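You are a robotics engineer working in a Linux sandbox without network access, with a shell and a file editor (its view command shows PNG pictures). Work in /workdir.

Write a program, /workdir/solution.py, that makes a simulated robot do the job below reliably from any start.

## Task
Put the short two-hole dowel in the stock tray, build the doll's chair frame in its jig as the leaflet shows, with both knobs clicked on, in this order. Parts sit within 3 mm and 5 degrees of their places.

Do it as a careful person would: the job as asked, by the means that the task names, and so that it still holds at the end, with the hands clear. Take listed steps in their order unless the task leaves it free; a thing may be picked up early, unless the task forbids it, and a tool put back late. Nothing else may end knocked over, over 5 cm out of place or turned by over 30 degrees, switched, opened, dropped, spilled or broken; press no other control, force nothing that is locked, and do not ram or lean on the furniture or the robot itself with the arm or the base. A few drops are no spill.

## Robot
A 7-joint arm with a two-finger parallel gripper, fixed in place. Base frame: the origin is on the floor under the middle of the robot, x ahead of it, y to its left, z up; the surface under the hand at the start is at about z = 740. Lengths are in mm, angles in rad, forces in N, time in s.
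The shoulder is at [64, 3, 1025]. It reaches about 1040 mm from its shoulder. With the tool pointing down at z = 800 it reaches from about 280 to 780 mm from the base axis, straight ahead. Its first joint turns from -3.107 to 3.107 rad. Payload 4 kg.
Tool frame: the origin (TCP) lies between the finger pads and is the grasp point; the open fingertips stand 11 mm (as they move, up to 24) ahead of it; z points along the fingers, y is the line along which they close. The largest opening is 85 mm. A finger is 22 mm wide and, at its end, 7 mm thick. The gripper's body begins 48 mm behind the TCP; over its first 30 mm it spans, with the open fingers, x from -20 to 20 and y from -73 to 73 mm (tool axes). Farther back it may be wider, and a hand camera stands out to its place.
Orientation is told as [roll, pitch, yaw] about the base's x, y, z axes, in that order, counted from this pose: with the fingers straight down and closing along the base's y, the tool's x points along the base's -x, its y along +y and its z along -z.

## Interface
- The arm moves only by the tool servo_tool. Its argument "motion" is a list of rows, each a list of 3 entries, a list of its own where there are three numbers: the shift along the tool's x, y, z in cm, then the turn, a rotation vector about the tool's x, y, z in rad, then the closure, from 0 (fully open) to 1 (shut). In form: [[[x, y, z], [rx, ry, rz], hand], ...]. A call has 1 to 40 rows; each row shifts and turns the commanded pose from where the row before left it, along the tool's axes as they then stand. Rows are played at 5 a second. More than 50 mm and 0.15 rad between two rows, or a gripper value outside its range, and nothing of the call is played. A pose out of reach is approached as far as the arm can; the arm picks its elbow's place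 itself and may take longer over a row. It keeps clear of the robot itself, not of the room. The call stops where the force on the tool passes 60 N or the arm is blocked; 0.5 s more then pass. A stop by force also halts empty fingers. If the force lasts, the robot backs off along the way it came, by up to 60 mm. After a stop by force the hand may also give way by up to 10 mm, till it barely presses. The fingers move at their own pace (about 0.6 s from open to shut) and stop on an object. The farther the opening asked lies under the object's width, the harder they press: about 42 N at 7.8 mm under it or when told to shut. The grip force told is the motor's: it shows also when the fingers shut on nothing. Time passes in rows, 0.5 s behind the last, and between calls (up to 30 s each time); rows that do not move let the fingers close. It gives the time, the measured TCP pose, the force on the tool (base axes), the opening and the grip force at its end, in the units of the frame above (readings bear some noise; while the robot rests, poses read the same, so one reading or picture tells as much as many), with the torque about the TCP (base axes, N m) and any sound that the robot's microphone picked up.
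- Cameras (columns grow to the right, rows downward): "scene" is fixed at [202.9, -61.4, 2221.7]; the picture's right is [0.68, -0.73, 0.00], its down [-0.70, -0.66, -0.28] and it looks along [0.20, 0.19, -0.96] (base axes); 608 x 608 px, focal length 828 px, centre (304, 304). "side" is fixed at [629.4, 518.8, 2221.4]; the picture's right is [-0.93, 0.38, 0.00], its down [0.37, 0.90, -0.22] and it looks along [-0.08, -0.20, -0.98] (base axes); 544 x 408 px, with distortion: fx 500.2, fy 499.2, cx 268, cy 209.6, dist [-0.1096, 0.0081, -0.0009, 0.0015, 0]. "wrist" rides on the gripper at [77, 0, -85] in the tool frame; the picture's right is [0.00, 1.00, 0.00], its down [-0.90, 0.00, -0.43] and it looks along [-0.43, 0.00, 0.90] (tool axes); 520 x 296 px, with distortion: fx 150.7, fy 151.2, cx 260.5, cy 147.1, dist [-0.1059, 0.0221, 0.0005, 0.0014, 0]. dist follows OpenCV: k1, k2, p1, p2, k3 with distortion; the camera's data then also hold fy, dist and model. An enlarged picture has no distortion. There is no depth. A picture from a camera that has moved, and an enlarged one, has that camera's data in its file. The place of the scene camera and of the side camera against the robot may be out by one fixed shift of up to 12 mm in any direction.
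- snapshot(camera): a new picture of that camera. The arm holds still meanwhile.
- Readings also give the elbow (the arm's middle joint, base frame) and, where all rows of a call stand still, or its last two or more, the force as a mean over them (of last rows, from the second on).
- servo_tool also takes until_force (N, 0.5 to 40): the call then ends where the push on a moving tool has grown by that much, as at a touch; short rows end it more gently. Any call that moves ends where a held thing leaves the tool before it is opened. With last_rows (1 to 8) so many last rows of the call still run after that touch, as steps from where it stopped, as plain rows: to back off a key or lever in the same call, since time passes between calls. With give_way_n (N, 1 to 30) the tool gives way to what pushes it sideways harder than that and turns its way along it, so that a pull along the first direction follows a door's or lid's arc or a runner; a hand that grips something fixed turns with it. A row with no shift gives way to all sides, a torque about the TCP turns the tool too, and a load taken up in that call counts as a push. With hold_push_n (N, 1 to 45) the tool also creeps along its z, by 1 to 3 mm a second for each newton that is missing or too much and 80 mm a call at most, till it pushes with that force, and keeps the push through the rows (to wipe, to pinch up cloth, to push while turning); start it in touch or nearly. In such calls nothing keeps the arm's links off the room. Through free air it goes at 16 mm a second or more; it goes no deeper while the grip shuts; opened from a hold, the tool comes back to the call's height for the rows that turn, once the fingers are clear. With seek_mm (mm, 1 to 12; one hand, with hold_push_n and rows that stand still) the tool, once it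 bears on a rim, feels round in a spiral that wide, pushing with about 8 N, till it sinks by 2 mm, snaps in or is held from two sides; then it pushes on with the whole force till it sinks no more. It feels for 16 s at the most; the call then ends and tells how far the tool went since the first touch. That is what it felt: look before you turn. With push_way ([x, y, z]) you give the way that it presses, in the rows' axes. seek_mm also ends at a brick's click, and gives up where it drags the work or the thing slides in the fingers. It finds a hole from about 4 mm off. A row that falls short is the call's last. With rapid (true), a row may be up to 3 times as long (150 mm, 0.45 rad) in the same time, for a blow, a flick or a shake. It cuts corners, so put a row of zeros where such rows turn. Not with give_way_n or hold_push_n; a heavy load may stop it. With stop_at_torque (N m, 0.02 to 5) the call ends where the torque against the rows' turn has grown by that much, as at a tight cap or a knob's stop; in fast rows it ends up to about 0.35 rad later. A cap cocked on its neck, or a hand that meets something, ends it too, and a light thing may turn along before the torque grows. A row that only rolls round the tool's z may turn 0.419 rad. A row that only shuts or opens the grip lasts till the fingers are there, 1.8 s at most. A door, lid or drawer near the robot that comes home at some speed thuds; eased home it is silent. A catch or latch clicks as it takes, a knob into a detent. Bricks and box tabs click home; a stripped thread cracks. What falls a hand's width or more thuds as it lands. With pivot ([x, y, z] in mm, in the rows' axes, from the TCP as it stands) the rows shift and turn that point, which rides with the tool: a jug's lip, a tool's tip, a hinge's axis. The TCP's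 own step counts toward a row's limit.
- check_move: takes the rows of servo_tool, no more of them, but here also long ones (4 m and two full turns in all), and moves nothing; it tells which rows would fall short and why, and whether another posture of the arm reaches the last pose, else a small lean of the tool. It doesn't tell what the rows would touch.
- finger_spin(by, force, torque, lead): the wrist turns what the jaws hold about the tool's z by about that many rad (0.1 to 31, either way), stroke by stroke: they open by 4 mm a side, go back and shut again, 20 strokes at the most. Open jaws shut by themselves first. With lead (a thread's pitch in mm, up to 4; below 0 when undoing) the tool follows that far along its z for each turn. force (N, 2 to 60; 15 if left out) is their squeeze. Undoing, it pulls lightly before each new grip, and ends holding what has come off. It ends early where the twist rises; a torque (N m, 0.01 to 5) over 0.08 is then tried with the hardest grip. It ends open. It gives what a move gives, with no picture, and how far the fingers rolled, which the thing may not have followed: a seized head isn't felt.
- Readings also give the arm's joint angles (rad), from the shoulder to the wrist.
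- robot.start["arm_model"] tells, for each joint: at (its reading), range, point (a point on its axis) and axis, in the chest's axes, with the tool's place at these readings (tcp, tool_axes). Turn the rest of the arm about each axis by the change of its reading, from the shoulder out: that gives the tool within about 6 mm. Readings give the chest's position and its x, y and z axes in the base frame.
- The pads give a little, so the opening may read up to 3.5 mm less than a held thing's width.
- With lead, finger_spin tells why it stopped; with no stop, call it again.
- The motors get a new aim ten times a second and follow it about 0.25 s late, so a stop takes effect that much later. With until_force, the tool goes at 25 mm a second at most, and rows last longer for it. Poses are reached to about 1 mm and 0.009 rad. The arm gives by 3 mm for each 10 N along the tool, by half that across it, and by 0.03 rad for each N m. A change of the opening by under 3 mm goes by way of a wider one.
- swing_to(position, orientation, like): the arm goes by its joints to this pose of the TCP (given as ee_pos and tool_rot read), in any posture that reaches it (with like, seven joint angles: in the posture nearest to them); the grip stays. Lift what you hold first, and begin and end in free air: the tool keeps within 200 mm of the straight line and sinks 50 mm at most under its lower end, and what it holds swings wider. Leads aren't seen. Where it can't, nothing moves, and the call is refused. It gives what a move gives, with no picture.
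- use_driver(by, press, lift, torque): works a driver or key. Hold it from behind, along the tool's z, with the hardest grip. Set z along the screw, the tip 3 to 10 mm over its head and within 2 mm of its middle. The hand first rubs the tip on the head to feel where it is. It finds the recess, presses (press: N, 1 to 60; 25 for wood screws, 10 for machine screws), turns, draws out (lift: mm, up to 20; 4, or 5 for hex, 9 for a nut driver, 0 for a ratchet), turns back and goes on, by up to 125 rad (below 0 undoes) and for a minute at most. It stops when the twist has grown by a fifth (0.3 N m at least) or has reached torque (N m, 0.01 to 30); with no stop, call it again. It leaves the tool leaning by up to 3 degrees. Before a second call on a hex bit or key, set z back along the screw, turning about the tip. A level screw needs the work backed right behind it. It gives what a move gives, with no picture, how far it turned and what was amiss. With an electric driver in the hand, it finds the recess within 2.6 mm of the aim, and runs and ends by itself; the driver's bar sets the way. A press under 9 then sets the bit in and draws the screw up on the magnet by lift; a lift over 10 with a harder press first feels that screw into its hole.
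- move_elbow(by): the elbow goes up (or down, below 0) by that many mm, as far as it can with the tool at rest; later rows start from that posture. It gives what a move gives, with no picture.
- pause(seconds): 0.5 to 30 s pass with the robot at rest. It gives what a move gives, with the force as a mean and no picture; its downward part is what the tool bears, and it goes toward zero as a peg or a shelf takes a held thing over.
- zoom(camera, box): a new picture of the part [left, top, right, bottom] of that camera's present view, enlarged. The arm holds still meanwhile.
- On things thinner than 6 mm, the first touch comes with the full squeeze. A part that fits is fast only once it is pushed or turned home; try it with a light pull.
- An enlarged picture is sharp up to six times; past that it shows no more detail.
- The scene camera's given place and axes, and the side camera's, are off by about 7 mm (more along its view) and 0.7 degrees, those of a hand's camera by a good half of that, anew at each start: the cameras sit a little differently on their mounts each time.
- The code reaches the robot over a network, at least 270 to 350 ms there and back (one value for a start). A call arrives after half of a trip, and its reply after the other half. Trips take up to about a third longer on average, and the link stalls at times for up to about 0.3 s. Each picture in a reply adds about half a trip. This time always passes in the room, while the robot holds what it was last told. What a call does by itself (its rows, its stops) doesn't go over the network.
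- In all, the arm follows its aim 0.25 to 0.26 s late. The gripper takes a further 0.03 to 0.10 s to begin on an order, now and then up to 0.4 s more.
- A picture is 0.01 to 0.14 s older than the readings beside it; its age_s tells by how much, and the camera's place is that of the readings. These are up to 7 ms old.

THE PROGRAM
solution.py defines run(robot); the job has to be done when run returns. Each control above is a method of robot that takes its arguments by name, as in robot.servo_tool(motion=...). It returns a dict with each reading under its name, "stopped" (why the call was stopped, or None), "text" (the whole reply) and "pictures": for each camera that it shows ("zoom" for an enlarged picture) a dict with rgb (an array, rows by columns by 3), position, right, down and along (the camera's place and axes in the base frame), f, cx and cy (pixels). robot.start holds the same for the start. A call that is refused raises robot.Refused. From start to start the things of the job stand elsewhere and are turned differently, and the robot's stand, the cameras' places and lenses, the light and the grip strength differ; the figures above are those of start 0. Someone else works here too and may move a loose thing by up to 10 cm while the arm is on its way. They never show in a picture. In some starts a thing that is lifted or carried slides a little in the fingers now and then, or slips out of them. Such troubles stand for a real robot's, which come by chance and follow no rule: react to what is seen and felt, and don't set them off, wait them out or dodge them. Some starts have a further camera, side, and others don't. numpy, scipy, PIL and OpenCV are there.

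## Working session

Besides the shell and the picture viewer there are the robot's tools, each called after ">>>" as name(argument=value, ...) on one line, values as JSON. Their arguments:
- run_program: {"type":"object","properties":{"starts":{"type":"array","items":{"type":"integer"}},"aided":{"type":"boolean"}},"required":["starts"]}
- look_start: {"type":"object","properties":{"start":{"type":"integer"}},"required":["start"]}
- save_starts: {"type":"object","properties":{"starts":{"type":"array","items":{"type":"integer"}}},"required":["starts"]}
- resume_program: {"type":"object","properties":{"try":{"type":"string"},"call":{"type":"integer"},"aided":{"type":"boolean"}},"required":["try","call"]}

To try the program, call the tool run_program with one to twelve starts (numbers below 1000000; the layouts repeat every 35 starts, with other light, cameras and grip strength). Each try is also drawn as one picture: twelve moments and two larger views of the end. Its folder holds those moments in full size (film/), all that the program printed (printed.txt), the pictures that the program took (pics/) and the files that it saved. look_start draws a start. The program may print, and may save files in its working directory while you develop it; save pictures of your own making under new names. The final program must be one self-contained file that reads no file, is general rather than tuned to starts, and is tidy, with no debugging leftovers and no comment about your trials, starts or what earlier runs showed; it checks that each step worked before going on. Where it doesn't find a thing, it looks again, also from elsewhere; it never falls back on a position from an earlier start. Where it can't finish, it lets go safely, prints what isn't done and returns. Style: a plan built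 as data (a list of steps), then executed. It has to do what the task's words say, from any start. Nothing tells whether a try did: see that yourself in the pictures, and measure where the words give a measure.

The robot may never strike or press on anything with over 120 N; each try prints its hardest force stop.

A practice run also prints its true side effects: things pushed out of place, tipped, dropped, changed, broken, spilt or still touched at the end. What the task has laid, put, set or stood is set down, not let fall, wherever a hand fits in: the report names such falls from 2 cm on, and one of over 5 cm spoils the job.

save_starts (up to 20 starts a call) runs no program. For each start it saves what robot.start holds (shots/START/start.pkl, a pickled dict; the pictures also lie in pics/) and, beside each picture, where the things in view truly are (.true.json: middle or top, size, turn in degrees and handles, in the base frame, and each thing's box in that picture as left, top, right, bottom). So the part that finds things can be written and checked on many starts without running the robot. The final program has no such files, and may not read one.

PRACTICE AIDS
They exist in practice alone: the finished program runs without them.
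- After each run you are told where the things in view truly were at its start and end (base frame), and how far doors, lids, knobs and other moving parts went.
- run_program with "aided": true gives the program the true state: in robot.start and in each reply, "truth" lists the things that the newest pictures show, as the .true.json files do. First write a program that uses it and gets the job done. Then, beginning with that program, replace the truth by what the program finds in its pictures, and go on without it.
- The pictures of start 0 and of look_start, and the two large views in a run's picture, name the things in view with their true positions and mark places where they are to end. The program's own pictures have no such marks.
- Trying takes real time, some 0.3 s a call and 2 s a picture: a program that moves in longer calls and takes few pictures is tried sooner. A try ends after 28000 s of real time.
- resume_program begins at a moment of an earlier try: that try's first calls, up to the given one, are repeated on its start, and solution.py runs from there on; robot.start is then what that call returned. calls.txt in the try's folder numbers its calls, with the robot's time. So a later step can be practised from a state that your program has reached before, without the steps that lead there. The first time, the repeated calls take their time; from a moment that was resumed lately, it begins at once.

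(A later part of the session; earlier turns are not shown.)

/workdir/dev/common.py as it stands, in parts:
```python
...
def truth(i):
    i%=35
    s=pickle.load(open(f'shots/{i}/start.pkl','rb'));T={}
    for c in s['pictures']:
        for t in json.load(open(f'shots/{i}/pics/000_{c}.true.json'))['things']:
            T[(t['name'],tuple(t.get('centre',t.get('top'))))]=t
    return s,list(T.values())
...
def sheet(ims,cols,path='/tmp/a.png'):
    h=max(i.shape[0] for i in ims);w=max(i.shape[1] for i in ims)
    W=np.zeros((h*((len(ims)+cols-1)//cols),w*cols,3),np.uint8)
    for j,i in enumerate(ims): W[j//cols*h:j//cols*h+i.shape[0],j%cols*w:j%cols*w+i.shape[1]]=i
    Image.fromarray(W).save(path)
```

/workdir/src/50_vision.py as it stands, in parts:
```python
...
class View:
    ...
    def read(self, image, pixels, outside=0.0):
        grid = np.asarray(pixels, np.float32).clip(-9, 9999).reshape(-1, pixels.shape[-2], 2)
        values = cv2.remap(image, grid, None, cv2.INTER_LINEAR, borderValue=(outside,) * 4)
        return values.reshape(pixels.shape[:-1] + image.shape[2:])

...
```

```bash
cd /workdir && cat src/40_shapes.py src/50_vision.py
```

```text
# ---------------------------------------------------------------- what the things look like

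TABLE_Z = 740.0
SOCKET_X = 87.5
OUTER_HOLE_X = 118.5
JIG_HALF = (125.0, 35.0)
JIG_HEIGHT = 25.0
SOCKET_DEPTH = 19.0
RAIL_RADIUS, RAIL_HALF = 12.5, 140.0
ROD_RADIUS, ROD_HALF = 6.5, 101.0
BORE_RADIUS = 7.0
KNOB_RADIUS, KNOB_HEIGHT = 11.0, 24.0
TRAY_HALF, TRAY_HEIGHT, TRAY_FLOOR = (165.0, 40.0), 30.0, 5.0
CIRCLE = np.linspace(0, 2 * np.pi, 48, endpoint=False)


@dataclass(eq=False)
class Shape:
    """A thing in its own axes. Round things have their axis along z."""
    name: str
    colour: str
    hulls: list  # convex pieces, each as its corner points
    marks: list = field(default_factory=list)  # (closed curve, the way it faces, +1 if bright inside)
    radius: float = 0.0
    half: float = 0.0


def ring(radius, z, x=0.0, y=0.0):
    return np.column_stack([x + radius * np.cos(CIRCLE), y + radius * np.sin(CIRCLE), np.full(len(CIRCLE), z)])


def turned(radius, low, high, bevel=0.0):
    return np.vstack([ring(radius - bevel, low), ring(radius, low + bevel),
                      ring(radius, high - bevel), ring(radius - bevel, high)])


def corners(low, high):
    return np.array(list(product(*zip(low, high))), float)


def bore_mouths(half, radius=BORE_RADIUS):
    return [(ring(radius, side * half), side * UP, -1) for side in (1, -1)]


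def cross_holes(places):
    """The mouths of holes drilled along x through a rail."""
    y, z = BORE_RADIUS * np.cos(CIRCLE), BORE_RADIUS * np.sin(CIRCLE)
    return [(np.column_stack([side * np.sqrt(RAIL_RADIUS ** 2 - y * y), y, z + end * place]),
             np.array([side, 0, 0]), -1) for place in places for end in (1, -1) for side in (1, -1)]


def bead(name, colour):
    ball = np.vstack([ring(np.sqrt(13 ** 2 - z * z), z) for z in 13 * np.sin(np.linspace(-1, 1, 17))])
    return Shape(name, colour, [ball], bore_mouths(11), 13, 11)


BAR = Shape("rail or dowel", "pale", [turned(RAIL_RADIUS, -RAIL_HALF, RAIL_HALF, 1)], [], RAIL_RADIUS, RAIL_HALF)
RAIL = replace(BAR, name="rail", marks=cross_holes([SOCKET_X, OUTER_HOLE_X]))
DOWEL = replace(BAR, name="dowel", marks=cross_holes([SOCKET_X]))
ROD = Shape("rod", "pale", [turned(KNOB_RADIUS, -ROD_HALF, KNOB_HEIGHT - ROD_HALF, 1.5),
                            turned(ROD_RADIUS, KNOB_HEIGHT - ROD_HALF, ROD_HALF, 1.5)], [], ROD_RADIUS, ROD_HALF)
ORANGE_BEAD, GREEN_BEAD = bead("orange bead", "orange"), bead("green bead", "green")
SLEEVE = Shape("sleeve", "pale", [turned(12, -34, 34, 1)], bore_mouths(34), 12, 34)
KNOB = Shape("knob", "pale", [turned(KNOB_RADIUS, -12, 12, 1.5)], bore_mouths(12)[1:], KNOB_RADIUS, 12)
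JIG = Shape("jig", "brown", [corners((-JIG_HALF[0], -JIG_HALF[1], 0), (*JIG_HALF, JIG_HEIGHT))],
            [(ring(11.5, JIG_HEIGHT, x), UP, -1) for x in (-SOCKET_X, SOCKET_X)]
            + [(ring(4, JIG_HEIGHT + 0.5, x, y), UP, 1) for x in (-50, 50) for y in (-22, 22)])
TRAY = Shape("tray", "teal", [corners((-TRAY_HALF[0], -TRAY_HALF[1], 0), (*TRAY_HALF, TRAY_HEIGHT))])
RACK = Shape("rack", "ochre", [corners((x - 7, -124, 0), (x + 7, 124, 17)) for x in (-55, 55)]
             + [corners((-48, -6, 0), (48, 6, 6))])
LEAFLET = Shape("leaflet", "pale", [np.array([(x, y, z) for x in (-210, 210)
                                              for y, z in ((0, 0), (153, 265), (193, 0))], float)])


@dataclass(eq=False)
class Thing:
    shape: Shape
    pose: Pose
    fixed: bool = False  # built in, or put away

    def solids(self):
        if self.shape.radius:
            return [Drum(self.pose, length(hull[:, :2]).max(), hull[:, 2].min(), hull[:, 2].max())
                    for hull in self.shape.hulls]
        blocks = [Block.box(self.pose, hull.min(0), hull.max(0)) for hull in self.shape.hulls]
        if self.shape is LEAFLET:
            return [blocks[0].cut(self.pose.p, self.pose.R @ unit([0, -265, 153]))]
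        return blocks

    def skin(self):
        """Balls (x, y, z, radius) that fill a round thing."""
        return np.array([(*self.pose.place((0, 0, z)), drum.radius + 1) for drum in self.solids()
                         for z in np.arange(drum.low + drum.radius, drum.high, drum.radius).clip(
                             max=drum.high - 0.8 * drum.radius)])


# ---------------------------------------------------------------- pictures

def ramp(value, zero, one):
    return np.clip((value - zero) / (one - zero), 0, 1)


class View:
    """An undistorted picture, the camera's pose (right, down, along) and what the hand hides."""

    def __init__(self, picture, camera, tool=None, opening=MAX_OPENING):
        self.rgb, self.camera, self.tool = picture["rgb"], camera, tool
        self.f, self.centre = picture["f"], np.array([picture["cx"], picture["cy"]]) - 0.5
        self.tone = cv2.GaussianBlur(np.sqrt(self.rgb.astype(np.float32) + 8), (0, 0), 0.6)
        self.hidden = np.zeros(self.rgb.shape[:2], np.uint8)
        if tool is not None:
            y = opening / 2
            body = [((-20, -y - 40, -100), (20, y + 40, -48))] if opening > 60 else [((-20, -50, -100), (20, 50, -48))]
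            self.hidden = self.cover([tool.place(corners(*box)) for box in finger_boxes(opening) + body], 1.0)

    def project(self, points):
        local = self.camera.local(points)
        return self.f * local[..., :2] / np.maximum(local[..., 2:], 1) + self.centre

    def depth(self, points):
        return self.camera.local(points)[..., 2]

    def cover(self, hulls, margin):
        """The pixels that these convex solids cover, widened by the margin in mm."""
        mask = np.zeros(self.rgb.shape[:2], np.uint8)
        for hull in hulls:
            depth = self.depth(hull)
            if depth.max() > 15:
                outline = cv2.convexHull(self.project(hull[depth > 15]).clip(-4000, 4000).round().astype(np.int32))
                cv2.fillConvexPoly(mask, outline, 1)
                cv2.polylines(mask, [outline], True, 1, int(min(1 + 2 * margin * self.f / depth.max(), 60)))
        return mask

    def read(self, image, pixels, outside=0.0):
        grid = np.asarray(pixels, np.float32).clip(-9, 9999).reshape(-1, pixels.shape[-2], 2)
        values = cv2.remap(image, grid, None, cv2.INTER_LINEAR, borderValue=(outside,) * 4)
        return values.reshape(pixels.shape[:-1] + image.shape[2:])

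    def sees(self, pixels, hidden):
        return self.read(np.float32(hidden), pixels, outside=1.0) < 0.01

    def learn_colours(self, table_points):
        """Sorts the pixels by how their colour differs from the table's."""
        pixels = self.project(table_points)
        logs = np.log(cv2.GaussianBlur(self.rgb.astype(np.float32), (0, 0), 0.6) + 4)
        samples = self.read(logs, pixels)[self.sees(pixels, self.hidden)]
        if len(samples) < 30:
            raise Trouble("the table is not in the picture")
        brightness = samples.mean(1)
        relative = logs - np.median(samples[brightness < np.percentile(brightness, 25) + 0.3], axis=0)
        red, green, blue = np.moveaxis(relative, -1, 0)
        warm, yellow, light = red - green, green - blue, relative.max(-1)
        self.colours = {
            "dark": ramp(light, 0.5, 0.3) * ramp(np.hypot(warm, yellow), 0.24, 0.16),
            "pale": ramp(light, 0.3, 0.6) * ramp(warm, 0.27, 0.19) * ramp(warm, -0.2, -0.1) * ramp(yellow, 0.42, 0.3),
            "brown": ramp(warm, 0.14, 0.2) * ramp(warm, 0.55, 0.45) * ramp(yellow - warm, 0.12, 0.04),
            "ochre": ramp(yellow, 0.18, 0.26) * ramp(warm, 0.05, 0.12) * ramp(yellow - warm, 0, 0.06),
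            "orange": ramp(warm, 0.3, 0.45) * ramp(yellow, 0.15, 0.3),
            "green": ramp(warm, 0, -0.12) * ramp(yellow, 0.1, 0.22),
            "teal": ramp(warm, -0.2, -0.35) * ramp(yellow, 0.2, 0.1)}


# ---------------------------------------------------------------- measuring: fitting outlines to edges

def along_polygon(points, pixels, count):
    """Evenly spread points of a closed polygon, with its outward normals in the picture."""
    sides = np.roll(pixels, -1, 0) - pixels
    sizes = np.maximum(length(sides), 1e-6)
    run = np.append(0, np.cumsum(sizes))
    count = int(np.clip(run[-1] / 3, 16, count))
    wanted = (np.arange(count) + 0.5) / count * run[-1]
    index = np.searchsorted(run, wanted) - 1
    share = ((wanted - run[index]) / sizes[index])[:, None]
    area = np.sum(pixels[:, 0] * sides[:, 1] - pixels[:, 1] * sides[:, 0])
    normals = np.sign(area) * sides[index, ::-1] * [1, -1] / sizes[index, None]
    return points[index], np.roll(points, -1, 0)[index], share, normals


def outline(view, shape, pose):
    """Points of the shape's visible edges in its own axes, their normals and their polarity."""
    curves = []
    for hull in shape.hulls:
        hull = hull[view.depth(pose.place(hull)) > 15]
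        if len(hull) > 3:
            pixels = view.project(pose.place(hull)).astype(np.float32)
            curves.append((hull[cv2.convexHull(pixels, returnPoints=False)[:, 0]], 0))
    bodies = [view.project(pose.place(curve)).astype(np.float32) for curve, _ in curves]
    eye = pose.local(view.camera.p)
    curves += [(curve, polarity) for curve, facing, polarity in shape.marks
               if unit(eye - curve.mean(0)) @ facing > 0.45 and view.depth(pose.place(curve)).min() > 15]
    found = [np.zeros((0, 6))]
    for number, (curve, polarity) in enumerate(curves):
        a, b, share, normals = along_polygon(curve, view.project(pose.place(curve)), 60 if polarity else 240)
        weight = share * view.depth(pose.place(a))[:, None]
        points = a + (b - a) * weight / (weight + (1 - share) * view.depth(pose.place(b))[:, None])
        pixels = view.project(pose.place(points))
        keep = np.ones(len(points), bool)
        for other, body in enumerate(bodies):
            if other != number and not polarity:
                keep &= np.array([cv2.pointPolygonTest(body, tuple(pixel), True) < -1 for pixel in pixels])
        found.append(np.column_stack([points, normals, np.full(len(points), polarity)])[keep])
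    found = np.vstack(found)
    return found[:, :3], found[:, 3:5], found[:, 5]


def edges(view, shape, pose, reach, hidden):
    """The outline's points, normals, nearest edges in the picture and how distinct those are."""
    points, normals, polarity = outline(view, shape, pose)
    if not len(points):
        return points, normals, normals, polarity
    pixels = view.project(pose.place(points))
    span = max(1.5, reach * view.f / np.median(view.depth(pose.place(points))))
    offsets = np.arange(-np.ceil(2 * span) - 2, np.ceil(2 * span) + 3) / 2
    scans = pixels[:, None] + offsets[:, None] * normals[:, None]
    free = view.sees(scans, hidden)
    tones = view.read(view.tone, scans)
    change = tones[:, 2:] - tones[:, :-2]
    strength = length(change) * (free[:, 2:] & free[:, :-2])
    darkens = change.sum(-1) < 0
    strength *= np.where(polarity[:, None] == 0, np.where(darkens, 1, 0.6), darkens == (polarity[:, None] > 0))
    before, here, after = strength[:, :-2], strength[:, 1:-1], strength[:, 2:]
    score = here * (here >= before) * (here > after) * np.exp(-0.5 * (offsets[2:-2] / span) ** 2)
    pick = np.arange(len(points)), score.argmax(1)
    bend = np.minimum(before[pick] + after[pick] - 2 * here[pick], -1e-6)
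    shift = offsets[2:-2][pick[1]] + 0.25 * ((before[pick] - after[pick]) / bend).clip(-1, 1)
    middle = len(offsets) // 2
    seen = free[:, middle - 3:middle + 4].all(1)
    return (points[seen], normals[seen], (pixels + shift[:, None] * normals)[seen],
            ramp(score[pick], 0.3, 1.2)[seen])


@dataclass
class Fit:
    pose: Pose
    support: float  # the share of the visible outline that lies on edges
    count: int


def fit(views, shape, pose, spread, reach=6.0, axes=np.eye(3), hidden=None):
    """Moves the shape until its outline lies on the pictures' edges.

    spread: how far it may be expected to shift along and turn about the columns of axes.
    """
    hidden = hidden or [view.hidden for view in views]
    spread = np.maximum(spread, 1e-5)
    moved = np.zeros(6)
    for window in np.geomspace(reach, min(reach, 0.7), 6):
        found = [edges(view, shape, pose, window, mask) for view, mask in zip(views, hidden)]
        if sum(len(points) for points, *_ in found) < 10:
            return Fit(pose, 0.0, 0)
        for _ in range(3):
            rows, misses, weights, agree = [], [], [], []
            for view, (points, normals, targets, distinct) in zip(views, found):
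                world = pose.place(points)
                local = view.camera.local(world)
                scale = view.f / local[:, 2]
                push = np.column_stack([normals, -np.sum(normals * local[:, :2], 1) / local[:, 2]])
                push = scale[:, None] * push @ view.camera.R.T
                miss = np.sum(normals * (targets - view.project(world)), 1)
                tolerance = np.maximum(0.35 * window * scale, 0.6)
                rows.append(np.hstack([push @ axes, np.cross(world - pose.p, push) @ axes]))
                misses.append(miss)
                weights.append(distinct / (1 + (miss / tolerance) ** 2) ** 2 / (2 * tolerance) ** 2)
                agree.append((distinct > 0.3) & (np.abs(miss) < np.maximum(0.5 * scale, 1.0)))
            rows, misses, weights = np.vstack(rows), np.concatenate(misses), np.concatenate(weights)
            step = np.linalg.solve(rows.T * weights @ rows + np.diag(spread ** -2),
                                   rows.T * weights @ misses - moved / spread ** 2)
            moved += step
            pose = Pose(pose.p + axes @ step[:3], turn(axes @ step[3:]) @ pose.R)
    agree = np.concatenate(agree)
    return Fit(pose, agree.mean(), len(agree))


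# ---------------------------------------------------------------- finding: searching maps of the table

@dataclass
class Table:
    pose: Pose  # its middle, with x to the right and y away from the robot
    half: np.ndarray

    def grid(self, height, cell):
        x, y = np.meshgrid(*(np.arange(-h, h, cell) for h in self.half))
        return self.pose.place(np.stack([x, y, np.full(x.shape, height)], -1))

    def walls(self):
        """Whatever stands at the table's sides and back, taken as walls."""
        return [half_space(self.pose.place(side * (*self.half, 0)), -self.pose.R @ side)
                for side in np.array([(1, 0, 0), (-1, 0, 0), (0, 1, 0)])]


def colour_map(views, hidden, colour, grid):
    """How much of the colour the views show at each grid point, and whether any of them sees it."""
    total, count = np.zeros(grid.shape[:2]), np.zeros(grid.shape[:2])
    for view, mask in zip(views, hidden):
        pixels = view.project(grid)
        weight = view.sees(pixels, mask) * unit(view.camera.p - grid)[..., 2] ** 2
        total += weight * view.read(view.colours[colour], pixels)
        count += weight
    return np.float32(total / np.maximum(count, 1e-6)), np.float32(count > 0)


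def rims(view, grid):
    """Where the table's dark surface ends, going right, back, left and forward from the grid's middle."""
    pixels, band = view.project(grid), 3
    picture = view.read(np.dstack([2 * np.log(view.tone), view.colours["dark"]]), pixels)
    seen = view.sees(pixels, view.hidden)
    for quarter in range(4):
        part, known = (np.rot90(image, quarter)[:, len(grid) // 2:] for image in (picture, seen))
        inner, outer = part[:, :-band], part[:, band:]
        step = ramp(length(outer[..., :3] - inner[..., :3]), 0.2, 0.5) * known[:, :-band] * known[:, band:]
        dark_beyond = ndimage.uniform_filter1d(part[..., 3] * known, 16, axis=1, origin=-8)[:, band:]
        yield step * inner[..., 3] * (1 - 0.8 * dark_beyond)


def find_table(views, near, base):
    """The table's top, by the long straight rims round a point on it."""
    cell = 5.0

    def rectangle(azimuth):
        area = Table(Pose(near, frame_on(UP, level(azimuth))), np.array([900.001, 900.001]))
        grid = area.grid(0, cell)
        profiles = np.max([list(rims(view, grid)) for view in views], axis=0).sum(1)
        profiles[:, :20] = 0
        behind = profiles[1]
        behind[:np.flatnonzero(behind >= 0.45 * behind.max())[-1] - 6] = 0  # the leaflet's foot is a rim too
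        right, back, left, front = (profiles.argmax(1) + 1.5) * cell
        middle = area.pose.place(((right - left) / 2, (back - front) / 2, 0))
        size = np.array([right + left, back + front])
        return profiles.max(1).sum(), Table(Pose(middle, area.pose.R), size / 2)

    azimuth = azimuth_of(near - base) - np.pi / 2
    for offsets in (np.arange(-45, 46, 3), np.arange(-2, 2.1, 0.5)):
        azimuth = max(azimuth + offsets * DEG, key=lambda a: rectangle(a)[0])
    return rectangle(azimuth)[1]


def find_leaflet(views, table):
    """The leaflet, by its foot: a straight rim of its width, dark in front and pale behind."""
    cell = 4.0
    grid, hidden = table.grid(0, cell), [view.hidden for view in views]
    pale = colour_map(views, hidden, "pale", grid)[0]
    window = Table(Pose(np.zeros(3), table.pose.R), np.array([260.001, 260.001])).grid(0, cell)
    options = []
    for azimuth in azimuth_of(table.pose.R[:, 0]) + np.arange(-30, 31, 2) * DEG:
        x, y, _ = np.moveaxis(standing(azimuth).local(window), -1, 0)
        board = (np.abs(x) < 210) & (y > 0) & (y < 30)
        border = (np.abs(x) < 240) & (y > -16) & (y < 12) & ~board
        score = cv2.filter2D(pale, -1, np.float32(board / board.sum() - border / border.sum()))
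        options.append((score.max(), standing(azimuth).shifted(grid.reshape(-1, 3)[score.argmax()])))
    score, pose = max(options, key=lambda option: option[0])
    return pose if score > 0.4 else None


def find_holes(views, hidden, pose):
    """Tells a rail from the dowel by its holes; returns the shape and its pose with x along them."""
    rolls = np.arange(0, 360, 4) * DEG
    places = np.array([SOCKET_X, -SOCKET_X, OUTER_HOLE_X, -OUTER_HOLE_X])
    spots = np.array([(0, 0), (0.33, 0), (-0.33, 0), (0, 4), (0, -4), (0, 13), (0, -13)])
    angle, z = np.broadcast_arrays(rolls[:, None, None] + spots[:, 0], places[:, None] + spots[:, 1])
    normals = np.stack([np.cos(angle), np.sin(angle), 0 * z], -1)
    points = pose.place(RAIL_RADIUS * normals + z[..., None] * UP)
    total, count = np.zeros(z.shape[:2]), np.zeros(z.shape[:2])
    for view, mask in zip(views, hidden):
        pixels = view.project(points)
        facing = np.sum(unit(view.camera.p - points) * (normals @ pose.R.T), -1)[..., 0]
        weight = view.sees(pixels, mask).all(-1) * ramp(facing, 0.35, 0.7) * view.f / length(view.camera.p - pose.p)
        tones = view.read(view.tone[..., 0] ** 2, pixels) + 1
        total += weight * (1 - tones[..., :5].mean(-1) / tones[..., 5:].min(-1)).clip(0)
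        count += weight
    total, count = (sums.reshape(2, -1, 2, 2).sum((0, 3)) for sums in (total, count))
    inner, outer = (total / (count + 0.1)).T
    best = ndimage.uniform_filter1d(inner + outer, 3, mode="wrap").argmax()
    if inner[best] < 0.2:
        return BAR, pose
    return RAIL if outer[best] > 0.4 * inner[best] else DOWEL, Pose(pose.p, pose.R @ turn(rolls[best] * UP))


def lying(azimuth, height):
    """A round thing's pose above a table point, lying along the azimuth with its x axis up."""
    return Pose(height * UP, frame_on(level(azimuth), UP))


def standing(azimuth=0.0, height=0.0):
    return Pose(height * UP, frame_on(UP, level(azimuth)))


def search(views, hidden, table, shape, stances, heights, count):
    """The best places for the shape in any of the stances, judged by level cuts through it."""
    extent = length(np.vstack(shape.hulls)).max()
    cell = 2.0 if extent < 50 else 3.0 if shape.radius else 4.0
    maps = [colour_map(views, hidden, shape.colour, table.grid(height, cell)) for height in heights]
    size = int((extent + 12) / cell)
    window = Table(Pose(np.zeros(3), table.pose.R), np.array([size * cell] * 2) + 1e-3)
    best, which = np.full(maps[0][0].shape, -1.0), np.zeros(maps[0][0].shape, int)
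    for number, stance in enumerate(stances):
        solids = Thing(shape, stance).solids()
        cuts = []
        for height, (amount, seen) in zip(heights, maps):
            inside = np.min([solid.distance(window.grid(height, cell)) for solid in solids], axis=0) <= 0
            gap = ndimage.distance_transform_edt(~inside) * cell
            shares = []
            for zone, least in ((inside, 0.6), ((gap > 3) & (gap < 9), 0.3)):
                kernel = np.float32(zone / zone.sum())
                shares.append(cv2.filter2D(amount, -1, kernel, borderType=cv2.BORDER_CONSTANT) / np.maximum(
                    cv2.filter2D(seen, -1, kernel, borderType=cv2.BORDER_CONSTANT), least))
            cuts.append(shares[0] - 0.8 * shares[1])
        score = (np.min(cuts, axis=0) + np.mean(cuts, axis=0)) / 2
        which[score > best] = number
        best = np.maximum(best, score)
    peaks = np.argwhere((best == ndimage.maximum_filter(best, 9)) & (best > 0.25))
    peaks = peaks[np.argsort(-best[tuple(peaks.T)])][:count]
    places = table.grid(0, cell)
    return [(best[y, x], stances[which[y, x]].shifted(places[y, x])) for y, x in peaks]
```

```bash
cd /workdir && cat src/60_bench.py dev/common.py dev/rec.py dev/main2.py
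```

```text
# ---------------------------------------------------------------- knowing the bench

WHOLE_PICTURE = (0.0, 0.0, 1.0, 1.0)
PAST_THE_FINGERS = (0.2, 0.0, 0.8, 0.58)
SIGHT = unit([-0.1, 0.0, 1.0])  # in tool axes: the middle of what the camera sees past the fingers
ON_TABLE = np.array([8, 8, 1.5, 0, 0, 0.1])
LOOSE = np.array([8, 8, 8, 0.1, 0.1, 0.1])
PARTS = ((BAR, 3), (ROD, 2), (ORANGE_BEAD, 2), (GREEN_BEAD, 2), (SLEEVE, 2), (KNOB, 2))


class Eye:
    """The hand camera."""

    def __init__(self, robot, arm):
        self.robot, self.arm = robot, arm
        self.lens = robot.start["pictures"]["wrist"]
        self.size = np.array(self.lens["rgb"].shape[1::-1], float)
        axes = frame_on(self.lens["along"], self.lens["right"])
        self.mount = arm.pose.inverse() @ Pose(self.lens["position"], axes)

    @property
    def camera(self):
        return self.arm.pose @ self.mount

    def shoot(self, box):
        picture = self.robot.zoom(camera="wrist", box=(np.tile(self.size, 2) * box).tolist())["pictures"]["zoom"]
        return View(picture, self.camera, self.arm.pose, self.arm.opening)

    def close_up(self, points, margin):
        """A picture that takes in the points with a margin in mm round them."""
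        local = self.camera.local(np.reshape(points, (-1, 3)))
        local = local[local[:, 2] > 15]
        local = (local[:, None] + corners((-margin, -margin, 0), (margin, margin, 0))).reshape(-1, 3)
        flat = local[:, :2] / local[:, 2:]
        square = np.minimum(np.sum(flat ** 2, 1, keepdims=True), 3)
        k1, k2 = self.lens["dist"][:2]
        pixels = flat * (1 + k1 * square + k2 * square ** 2) * self.lens["f"] + (self.lens["cx"], self.lens["cy"])
        low, high = (pixels / self.size).clip(0, 1).min(0), (pixels / self.size).clip(0, 1).max(0)
        half = max((high - low).max() / 2, 1 / 12)
        middle = ((low + high) / 2).clip(half, 1 - half)
        return self.shoot(np.clip([*(middle - half), *(middle + half)], 0, 1))

    def aimed_at(self, target, distance, R):
        return Pose(target - R @ (distance * SIGHT + self.mount.p), R)

    def calibrate(self, views, jig):
        """Finds the camera's true place on the hand, and the jig's, from views of the jig."""
        def guess(x):
            return (self.mount @ Pose(x[:3], turn(x[3:6])),
                    Pose(jig.p + x[6:9], turn(x[9] * UP) @ jig.R))

        fits = [fit([view], JIG, jig, np.array([10, 10, 10, 0.03, 0.03, 0.03]), reach=8) for view in views]
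        good = [(view, edges(view, JIG, found.pose, 0.7, view.hidden))
                for view, found in zip(views, fits) if found.support > 0.6]
        if len(good) < 3:
            raise Trouble("the jig is not clear enough in the pictures to calibrate on")

        def misses(x):
            mount, pose = guess(x)
            result = []
            for view, (points, normals, targets, distinct) in good:
                view.camera = view.tool @ mount
                result.append(distinct * np.sum(normals * (targets - view.project(pose.place(points))), 1))
            return np.concatenate(result + [x[:6] / (8, 8, 8, 0.015, 0.015, 0.015)])

        self.mount, pose = guess(least_squares(misses, np.zeros(10), loss="cauchy", f_scale=0.4, x_scale="jac").x)
        return pose


class Bench:
    """The table and what is on it, and the arm's way round it."""

    def __init__(self, robot):
        self.arm = Arm(robot)
        self.eye = Eye(robot, self.arm)
        self.scene = robot.start["pictures"]["scene"]
        self.table = self.jig = self.tray = None
        self.things = []
        self.headroom = TABLE_Z + 200  # what is not surveyed yet is taken to reach this high

    def solids(self, *ignored):
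        solids = [half_space(self.headroom * UP, UP)] + (self.table.walls() if self.table else [])
        return solids + [solid for thing in self.things if thing not in ignored for solid in thing.solids()]

    def travel(self, paths, costs, skin=None):
        """Goes to the start of the best of the paths that the arm can follow; returns its index."""
        skin = hand_skin(self.arm.opening) if skin is None else skin
        solids = self.solids()
        options = sorted(self.arm.postures(paths),
                         key=lambda o: costs[o[0]] + o[2] + 0.25 * self.arm.effort(o[1][0]))
        for index, postures, _ in options:
            route = self.arm.room(postures[:1], skin, solids)[0] > 10 and self.arm.route(postures[0], skin, solids)
            if route:
                self.arm.swing(route, paths[index][0])
                return index
        raise Trouble("there is no clear way to go")

    def look_from(self, target, distance, slant=0.0, azimuth=None):
        """Brings the camera to look at the target, about as far and as tilted as asked."""
        paths, costs = [], []
        for heading, tilt, stretch in product(np.arange(-180, 180, 15) * DEG, np.arange(-15, 61, 15) * DEG,
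                                              (1, 1.25, 1.6)):
            paths.append([self.eye.aimed_at(target, distance * stretch, hand_frame(heading, tilt))])
            astray = 0 if azimuth is None else angle_between(level(heading), level(azimuth))
            costs.append(4 * abs(tilt - slant) + 4 * (stretch - 1) + 3 * astray)
        self.travel(paths, costs)
        self.arm.rest(2)

    def overview(self, box=PAST_THE_FINGERS):
        view = self.eye.shoot(box)
        view.learn_colours(self.table.grid(0, 8))
        return view

    def masks(self, views, *ignored):
        """What the hand and the known things hide in each view."""
        hulls = [thing.pose.place(hull) for thing in self.things if thing not in ignored
                 for hull in thing.shape.hulls]
        return [view.hidden | view.cover(hulls, 1.0) for view in views]

    def find_bearings(self):
        """Finds table, leaflet and jig from high above the place that the scene camera is aimed at."""
        eye, along = self.scene["position"], self.scene["along"]
        near = eye + along * (TABLE_Z - eye[2]) / along[2]
        base = self.arm.kin.shoulder
        outward = azimuth_of(near - base)
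        for reach, sideways in ((460, 0), (400, 0.2), (500, -0.2)):
            views = []
            for tilt in (0.55, 0.2):
                place = base + reach * level(outward + sideways) + (TABLE_Z + 340 - base[2]) * UP
                self.travel([[Pose(place, hand_frame(outward, tilt))]], [0])
                views.append(self.eye.shoot(WHOLE_PICTURE))
                views[-1].learn_colours(Table(Pose(near, np.eye(3)), np.array([220, 220])).grid(0, 10))
            self.table = find_table(views, near, base)
            leaflet = find_leaflet(views, self.table)
            self.things = [Thing(LEAFLET, leaflet)] if leaflet else []
            jig = self.find_fixture(views, JIG, 22)
            if jig and leaflet and self.table.half.min() > 200:
                self.jig = jig
                self.things.append(jig)
                self.headroom = TABLE_Z + 80
                return views
        raise Trouble("table, leaflet and jig were not found")

    def find_fixture(self, views, shape, height, least=0.35):
        stances = [standing(azimuth) for azimuth in np.arange(0, 180, 3) * DEG]
        found = search(views, self.masks(views), self.table, shape, stances, [height], 1)
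        return Thing(shape, found[0][1]) if found and found[0][0] > least else None

    def calibrate(self):
        outward = azimuth_of(self.jig.pose.p - self.arm.kin.shoulder)
        views = []
        for heading, slant in ((-45, 0), (-20, 45), (55, 45), (110, 15)):
            self.look_from(self.jig.pose.place(JIG_HEIGHT * UP), 200, slant * DEG, outward + heading * DEG)
            views.append(self.eye.close_up(self.jig.pose.place(JIG.hulls[0]), 8))
        self.jig.pose = self.eye.calibrate(views, self.jig.pose)
        self.table.pose.p[2] = self.jig.pose.p[2]

    def survey(self):
        """Pictures that cover the table."""
        views = []
        for x, y in ((-0.62, -0.55), (-0.62, 0.25), (0, -0.1), (0, -0.55), (0.62, -0.55), (0.62, 0.2)):
            self.look_from(self.table.pose.place((*(self.table.half * (x, y)), 0)), 380)
            views.append(self.overview())
        return views

import pickle,sys,json,glob,time,os
from PIL import Image
os.chdir('/workdir')
for _f in sorted(glob.glob('/workdir/src/*.py')): exec(compile(open(_f).read(),_f,'exec'))
np.set_printoptions(precision=2,suppress=True,linewidth=170)
def truth(i):
    i%=35
    s=pickle.load(open(f'shots/{i}/start.pkl','rb'));T={}
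    for c in s['pictures']:
        for t in json.load(open(f'shots/{i}/pics/000_{c}.true.json'))['things']:
            T[(t['name'],tuple(t.get('centre',t.get('top'))))]=t
    return s,list(T.values())
def pose_of(r): return Pose(np.array(r['ee_pos']),Rotation.from_euler('xyz',r['tool_rot']).as_matrix()@DOWNWARD)
def cam_of(c): return Pose(np.array(c['position']),np.column_stack([c['right'],c['down'],c['along']]))
def draw(view,things,s=2,col=(255,0,0),im=None):
    if im is None:
        im=cv2.resize(view.rgb,None,fx=s,fy=s,interpolation=cv2.INTER_CUBIC)
        cs,_=cv2.findContours(cv2.resize(view.hidden,None,fx=s,fy=s),cv2.RETR_LIST,cv2.CHAIN_APPROX_SIMPLE); cv2.drawContours(im,cs,-1,(0,120,255),1)
    for t in things:
        P,n,pol=outline(view,t.shape,t.pose)
        for u in (view.project(t.pose.place(P))+0.5)*s-0.5:
            if abs(u).max()<5000: cv2.circle(im,(int(round(u[0]*16)),int(round(u[1]*16))),10,col,-1,cv2.LINE_AA,4)
    return im
def sheet(ims,cols,path='/tmp/a.png'):
    h=max(i.shape[0] for i in ims);w=max(i.shape[1] for i in ims)
    W=np.zeros((h*((len(ims)+cols-1)//cols),w*cols,3),np.uint8)
    for j,i in enumerate(ims): W[j//cols*h:j//cols*h+i.shape[0],j%cols*w:j%cols*w+i.shape[1]]=i
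    Image.fromarray(W).save(path)

import pickle as _pk
_REC=[]
_shoot=Eye.shoot
def _sh(self,box):
    z=self.robot.zoom(camera="wrist", box=(np.tile(self.size, 2) * box).tolist())["pictures"]["zoom"]
    _REC.append((self.arm.reply,z))
    return View(z, self.camera, self.arm.pose, self.arm.opening)
Eye.shoot=_sh
def _save(robot,**k): _pk.dump((robot.start,_REC,k),open('rec.pkl','wb'))
def run(robot):
    b=Bench(robot)
    try:
        b.find_bearings(); print(b.table.pose.p.round(),b.table.half*2,b.things[0].pose.p.round(),b.jig.pose.p.round(1))
        m0=b.eye.mount
        b.calibrate(); print(b.jig.pose.p.round(2),(b.eye.mount.p-m0.p).round(2),b.arm.reply['t'])
        b.survey(); print(b.arm.reply['t'])
        T={}
        for t in robot.start['truth']: T[t['name']+('o' if len(T)%2 and 'bead' in t['name'] else '')]=t
        if robot.start['ee_pos'][0]==460.2:
          b.headroom=TABLE_Z+40
          for n,t in T.items():
            if 'centre' not in t: continue
            C=np.array(t['centre']); a=np.radians(t['yaw'])
            pts=[C]
            if n=='knobbed rod': pts=[C+90*level(a+np.pi/2),C-90*level(a+np.pi/2)]
            if n=='four-hole rail': pts=[np.array([751,84,765.])-103*level(-41*DEG)]
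            if 'dowel' in n: pts=[C+103*level(a)]
            for P in pts:
              for sl in (0,45):
                b.look_from(P,170 if 'sleeve' not in n else 200,sl*DEG); b.eye.close_up(P,40)
          for sl in (0,45):
                P=b.jig.pose.place((-87.5,0,25)); b.look_from(P,170,sl*DEG); b.eye.close_up(P,40)
    finally: _save(robot)
```

View /workdir/start0/pics/000_scene.png

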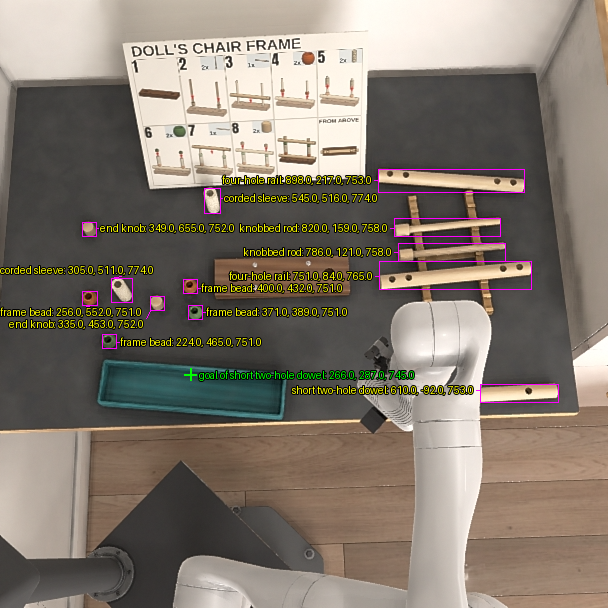

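```bash
cd /workdir && cat > /tmp/v.py <<'E'
exec(open('/workdir/dev/common.py').read())
st,REC,_=pickle.load(open('runs/009_start0/rec.pkl','rb'))
print(len(REC))
sheet([z['rgb'] for r,z in REC[:12]],3)
sheet([z['rgb'] for r,z in REC[12:]],4,'/tmp/b.png')
for t in truth(0)[1]: print({k:v for k,v in t.items() if k not in('box',)})
E
python /tmp/v.py; nproc; free -g
```

```text
30
{'name': 'short two-hole dowel', 'centre': [610.0, -92.0, 753.0], 'size': [280.0, 25.0, 25.0], 'yaw': 136.0, 'tilt': 0, 'foot_top_z': [740.0, 765.0]}
{'name': 'stock tray inside', 'top': [266.0, 287.0, 745.0], 'size': [316.0, 66.0], 'yaw': -51.0}
{'name': 'knobbed rod', 'centre': [786.0, 121.0, 758.0], 'size': [22.0, 22.0, 202.0], 'yaw': 49.0, 'tilt': 90, 'foot_top_z': [747.0, 769.0]}
{'name': 'four-hole rail', 'centre': [751.0, 84.0, 765.0], 'size': [280.0, 25.0, 25.0], 'yaw': -41.0, 'tilt': 0, 'foot_top_z': [752.0, 777.0]}
{'name': 'frame bead', 'centre': [256.0, 552.0, 751.0], 'size': [26.0, 26.0, 22.0], 'yaw': 80.0, 'tilt': 0, 'foot_top_z': [740.0, 762.0]}
{'name': 'frame bead', 'centre': [224.0, 465.0, 751.0], 'size': [26.0, 26.0, 22.0], 'yaw': 151.0, 'tilt': 0, 'foot_top_z': [740.0, 762.0]}
{'name': 'corded sleeve', 'centre': [545.0, 516.0, 774.0], 'size': [24.0, 24.0, 68.0], 'yaw': 150.0, 'tilt': 0, 'foot_top_z': [740.0, 808.0]}
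{'name': 'knobbed rod', 'centre': [820.0, 159.0, 758.0], 'size': [22.0, 22.0, 202.0], 'yaw': 49.0, 'tilt': 90, 'foot_top_z': [747.0, 769.0]}
{'name': 'four-hole rail', 'centre': [898.0, 217.0, 753.0], 'size': [280.0, 25.0, 25.0], 'yaw': -51.0, 'tilt': 0, 'foot_top_z': [740.0, 765.0]}
{'name': 'frame bead', 'centre': [400.0, 432.0, 751.0], 'size': [26.0, 26.0, 22.0], 'yaw': -21.0, 'tilt': 0, 'foot_top_z': [740.0, 762.0]}
{'name': 'frame bead', 'centre': [371.0, 389.0, 751.0], 'size': [26.0, 26.0, 22.0], 'yaw': -126.0, 'tilt': 0, 'foot_top_z': [740.0, 762.0]}
{'name': 'corded sleeve', 'centre': [305.0, 511.0, 774.0], 'size': [24.0, 24.0, 68.0], 'yaw': -90.0, 'tilt': 0, 'foot_top_z': [740.0, 808.0]}
{'name': 'end knob', 'centre': [335.0, 453.0, 752.0], 'size': [22.0, 22.0, 24.0], 'yaw': -171.0, 'tilt': 0, 'foot_top_z': [740.0, 764.0]}
{'name': 'end knob', 'centre': [349.0, 655.0, 752.0], 'size': [22.0, 22.0, 24.0], 'yaw': 67.0, 'tilt': 0, 'foot_top_z': [740.0, 764.0]}
2
               total        used        free      shared  buff/cache   available
Mem:               3           0           3           0           0           3
Swap:              0           0           0
```

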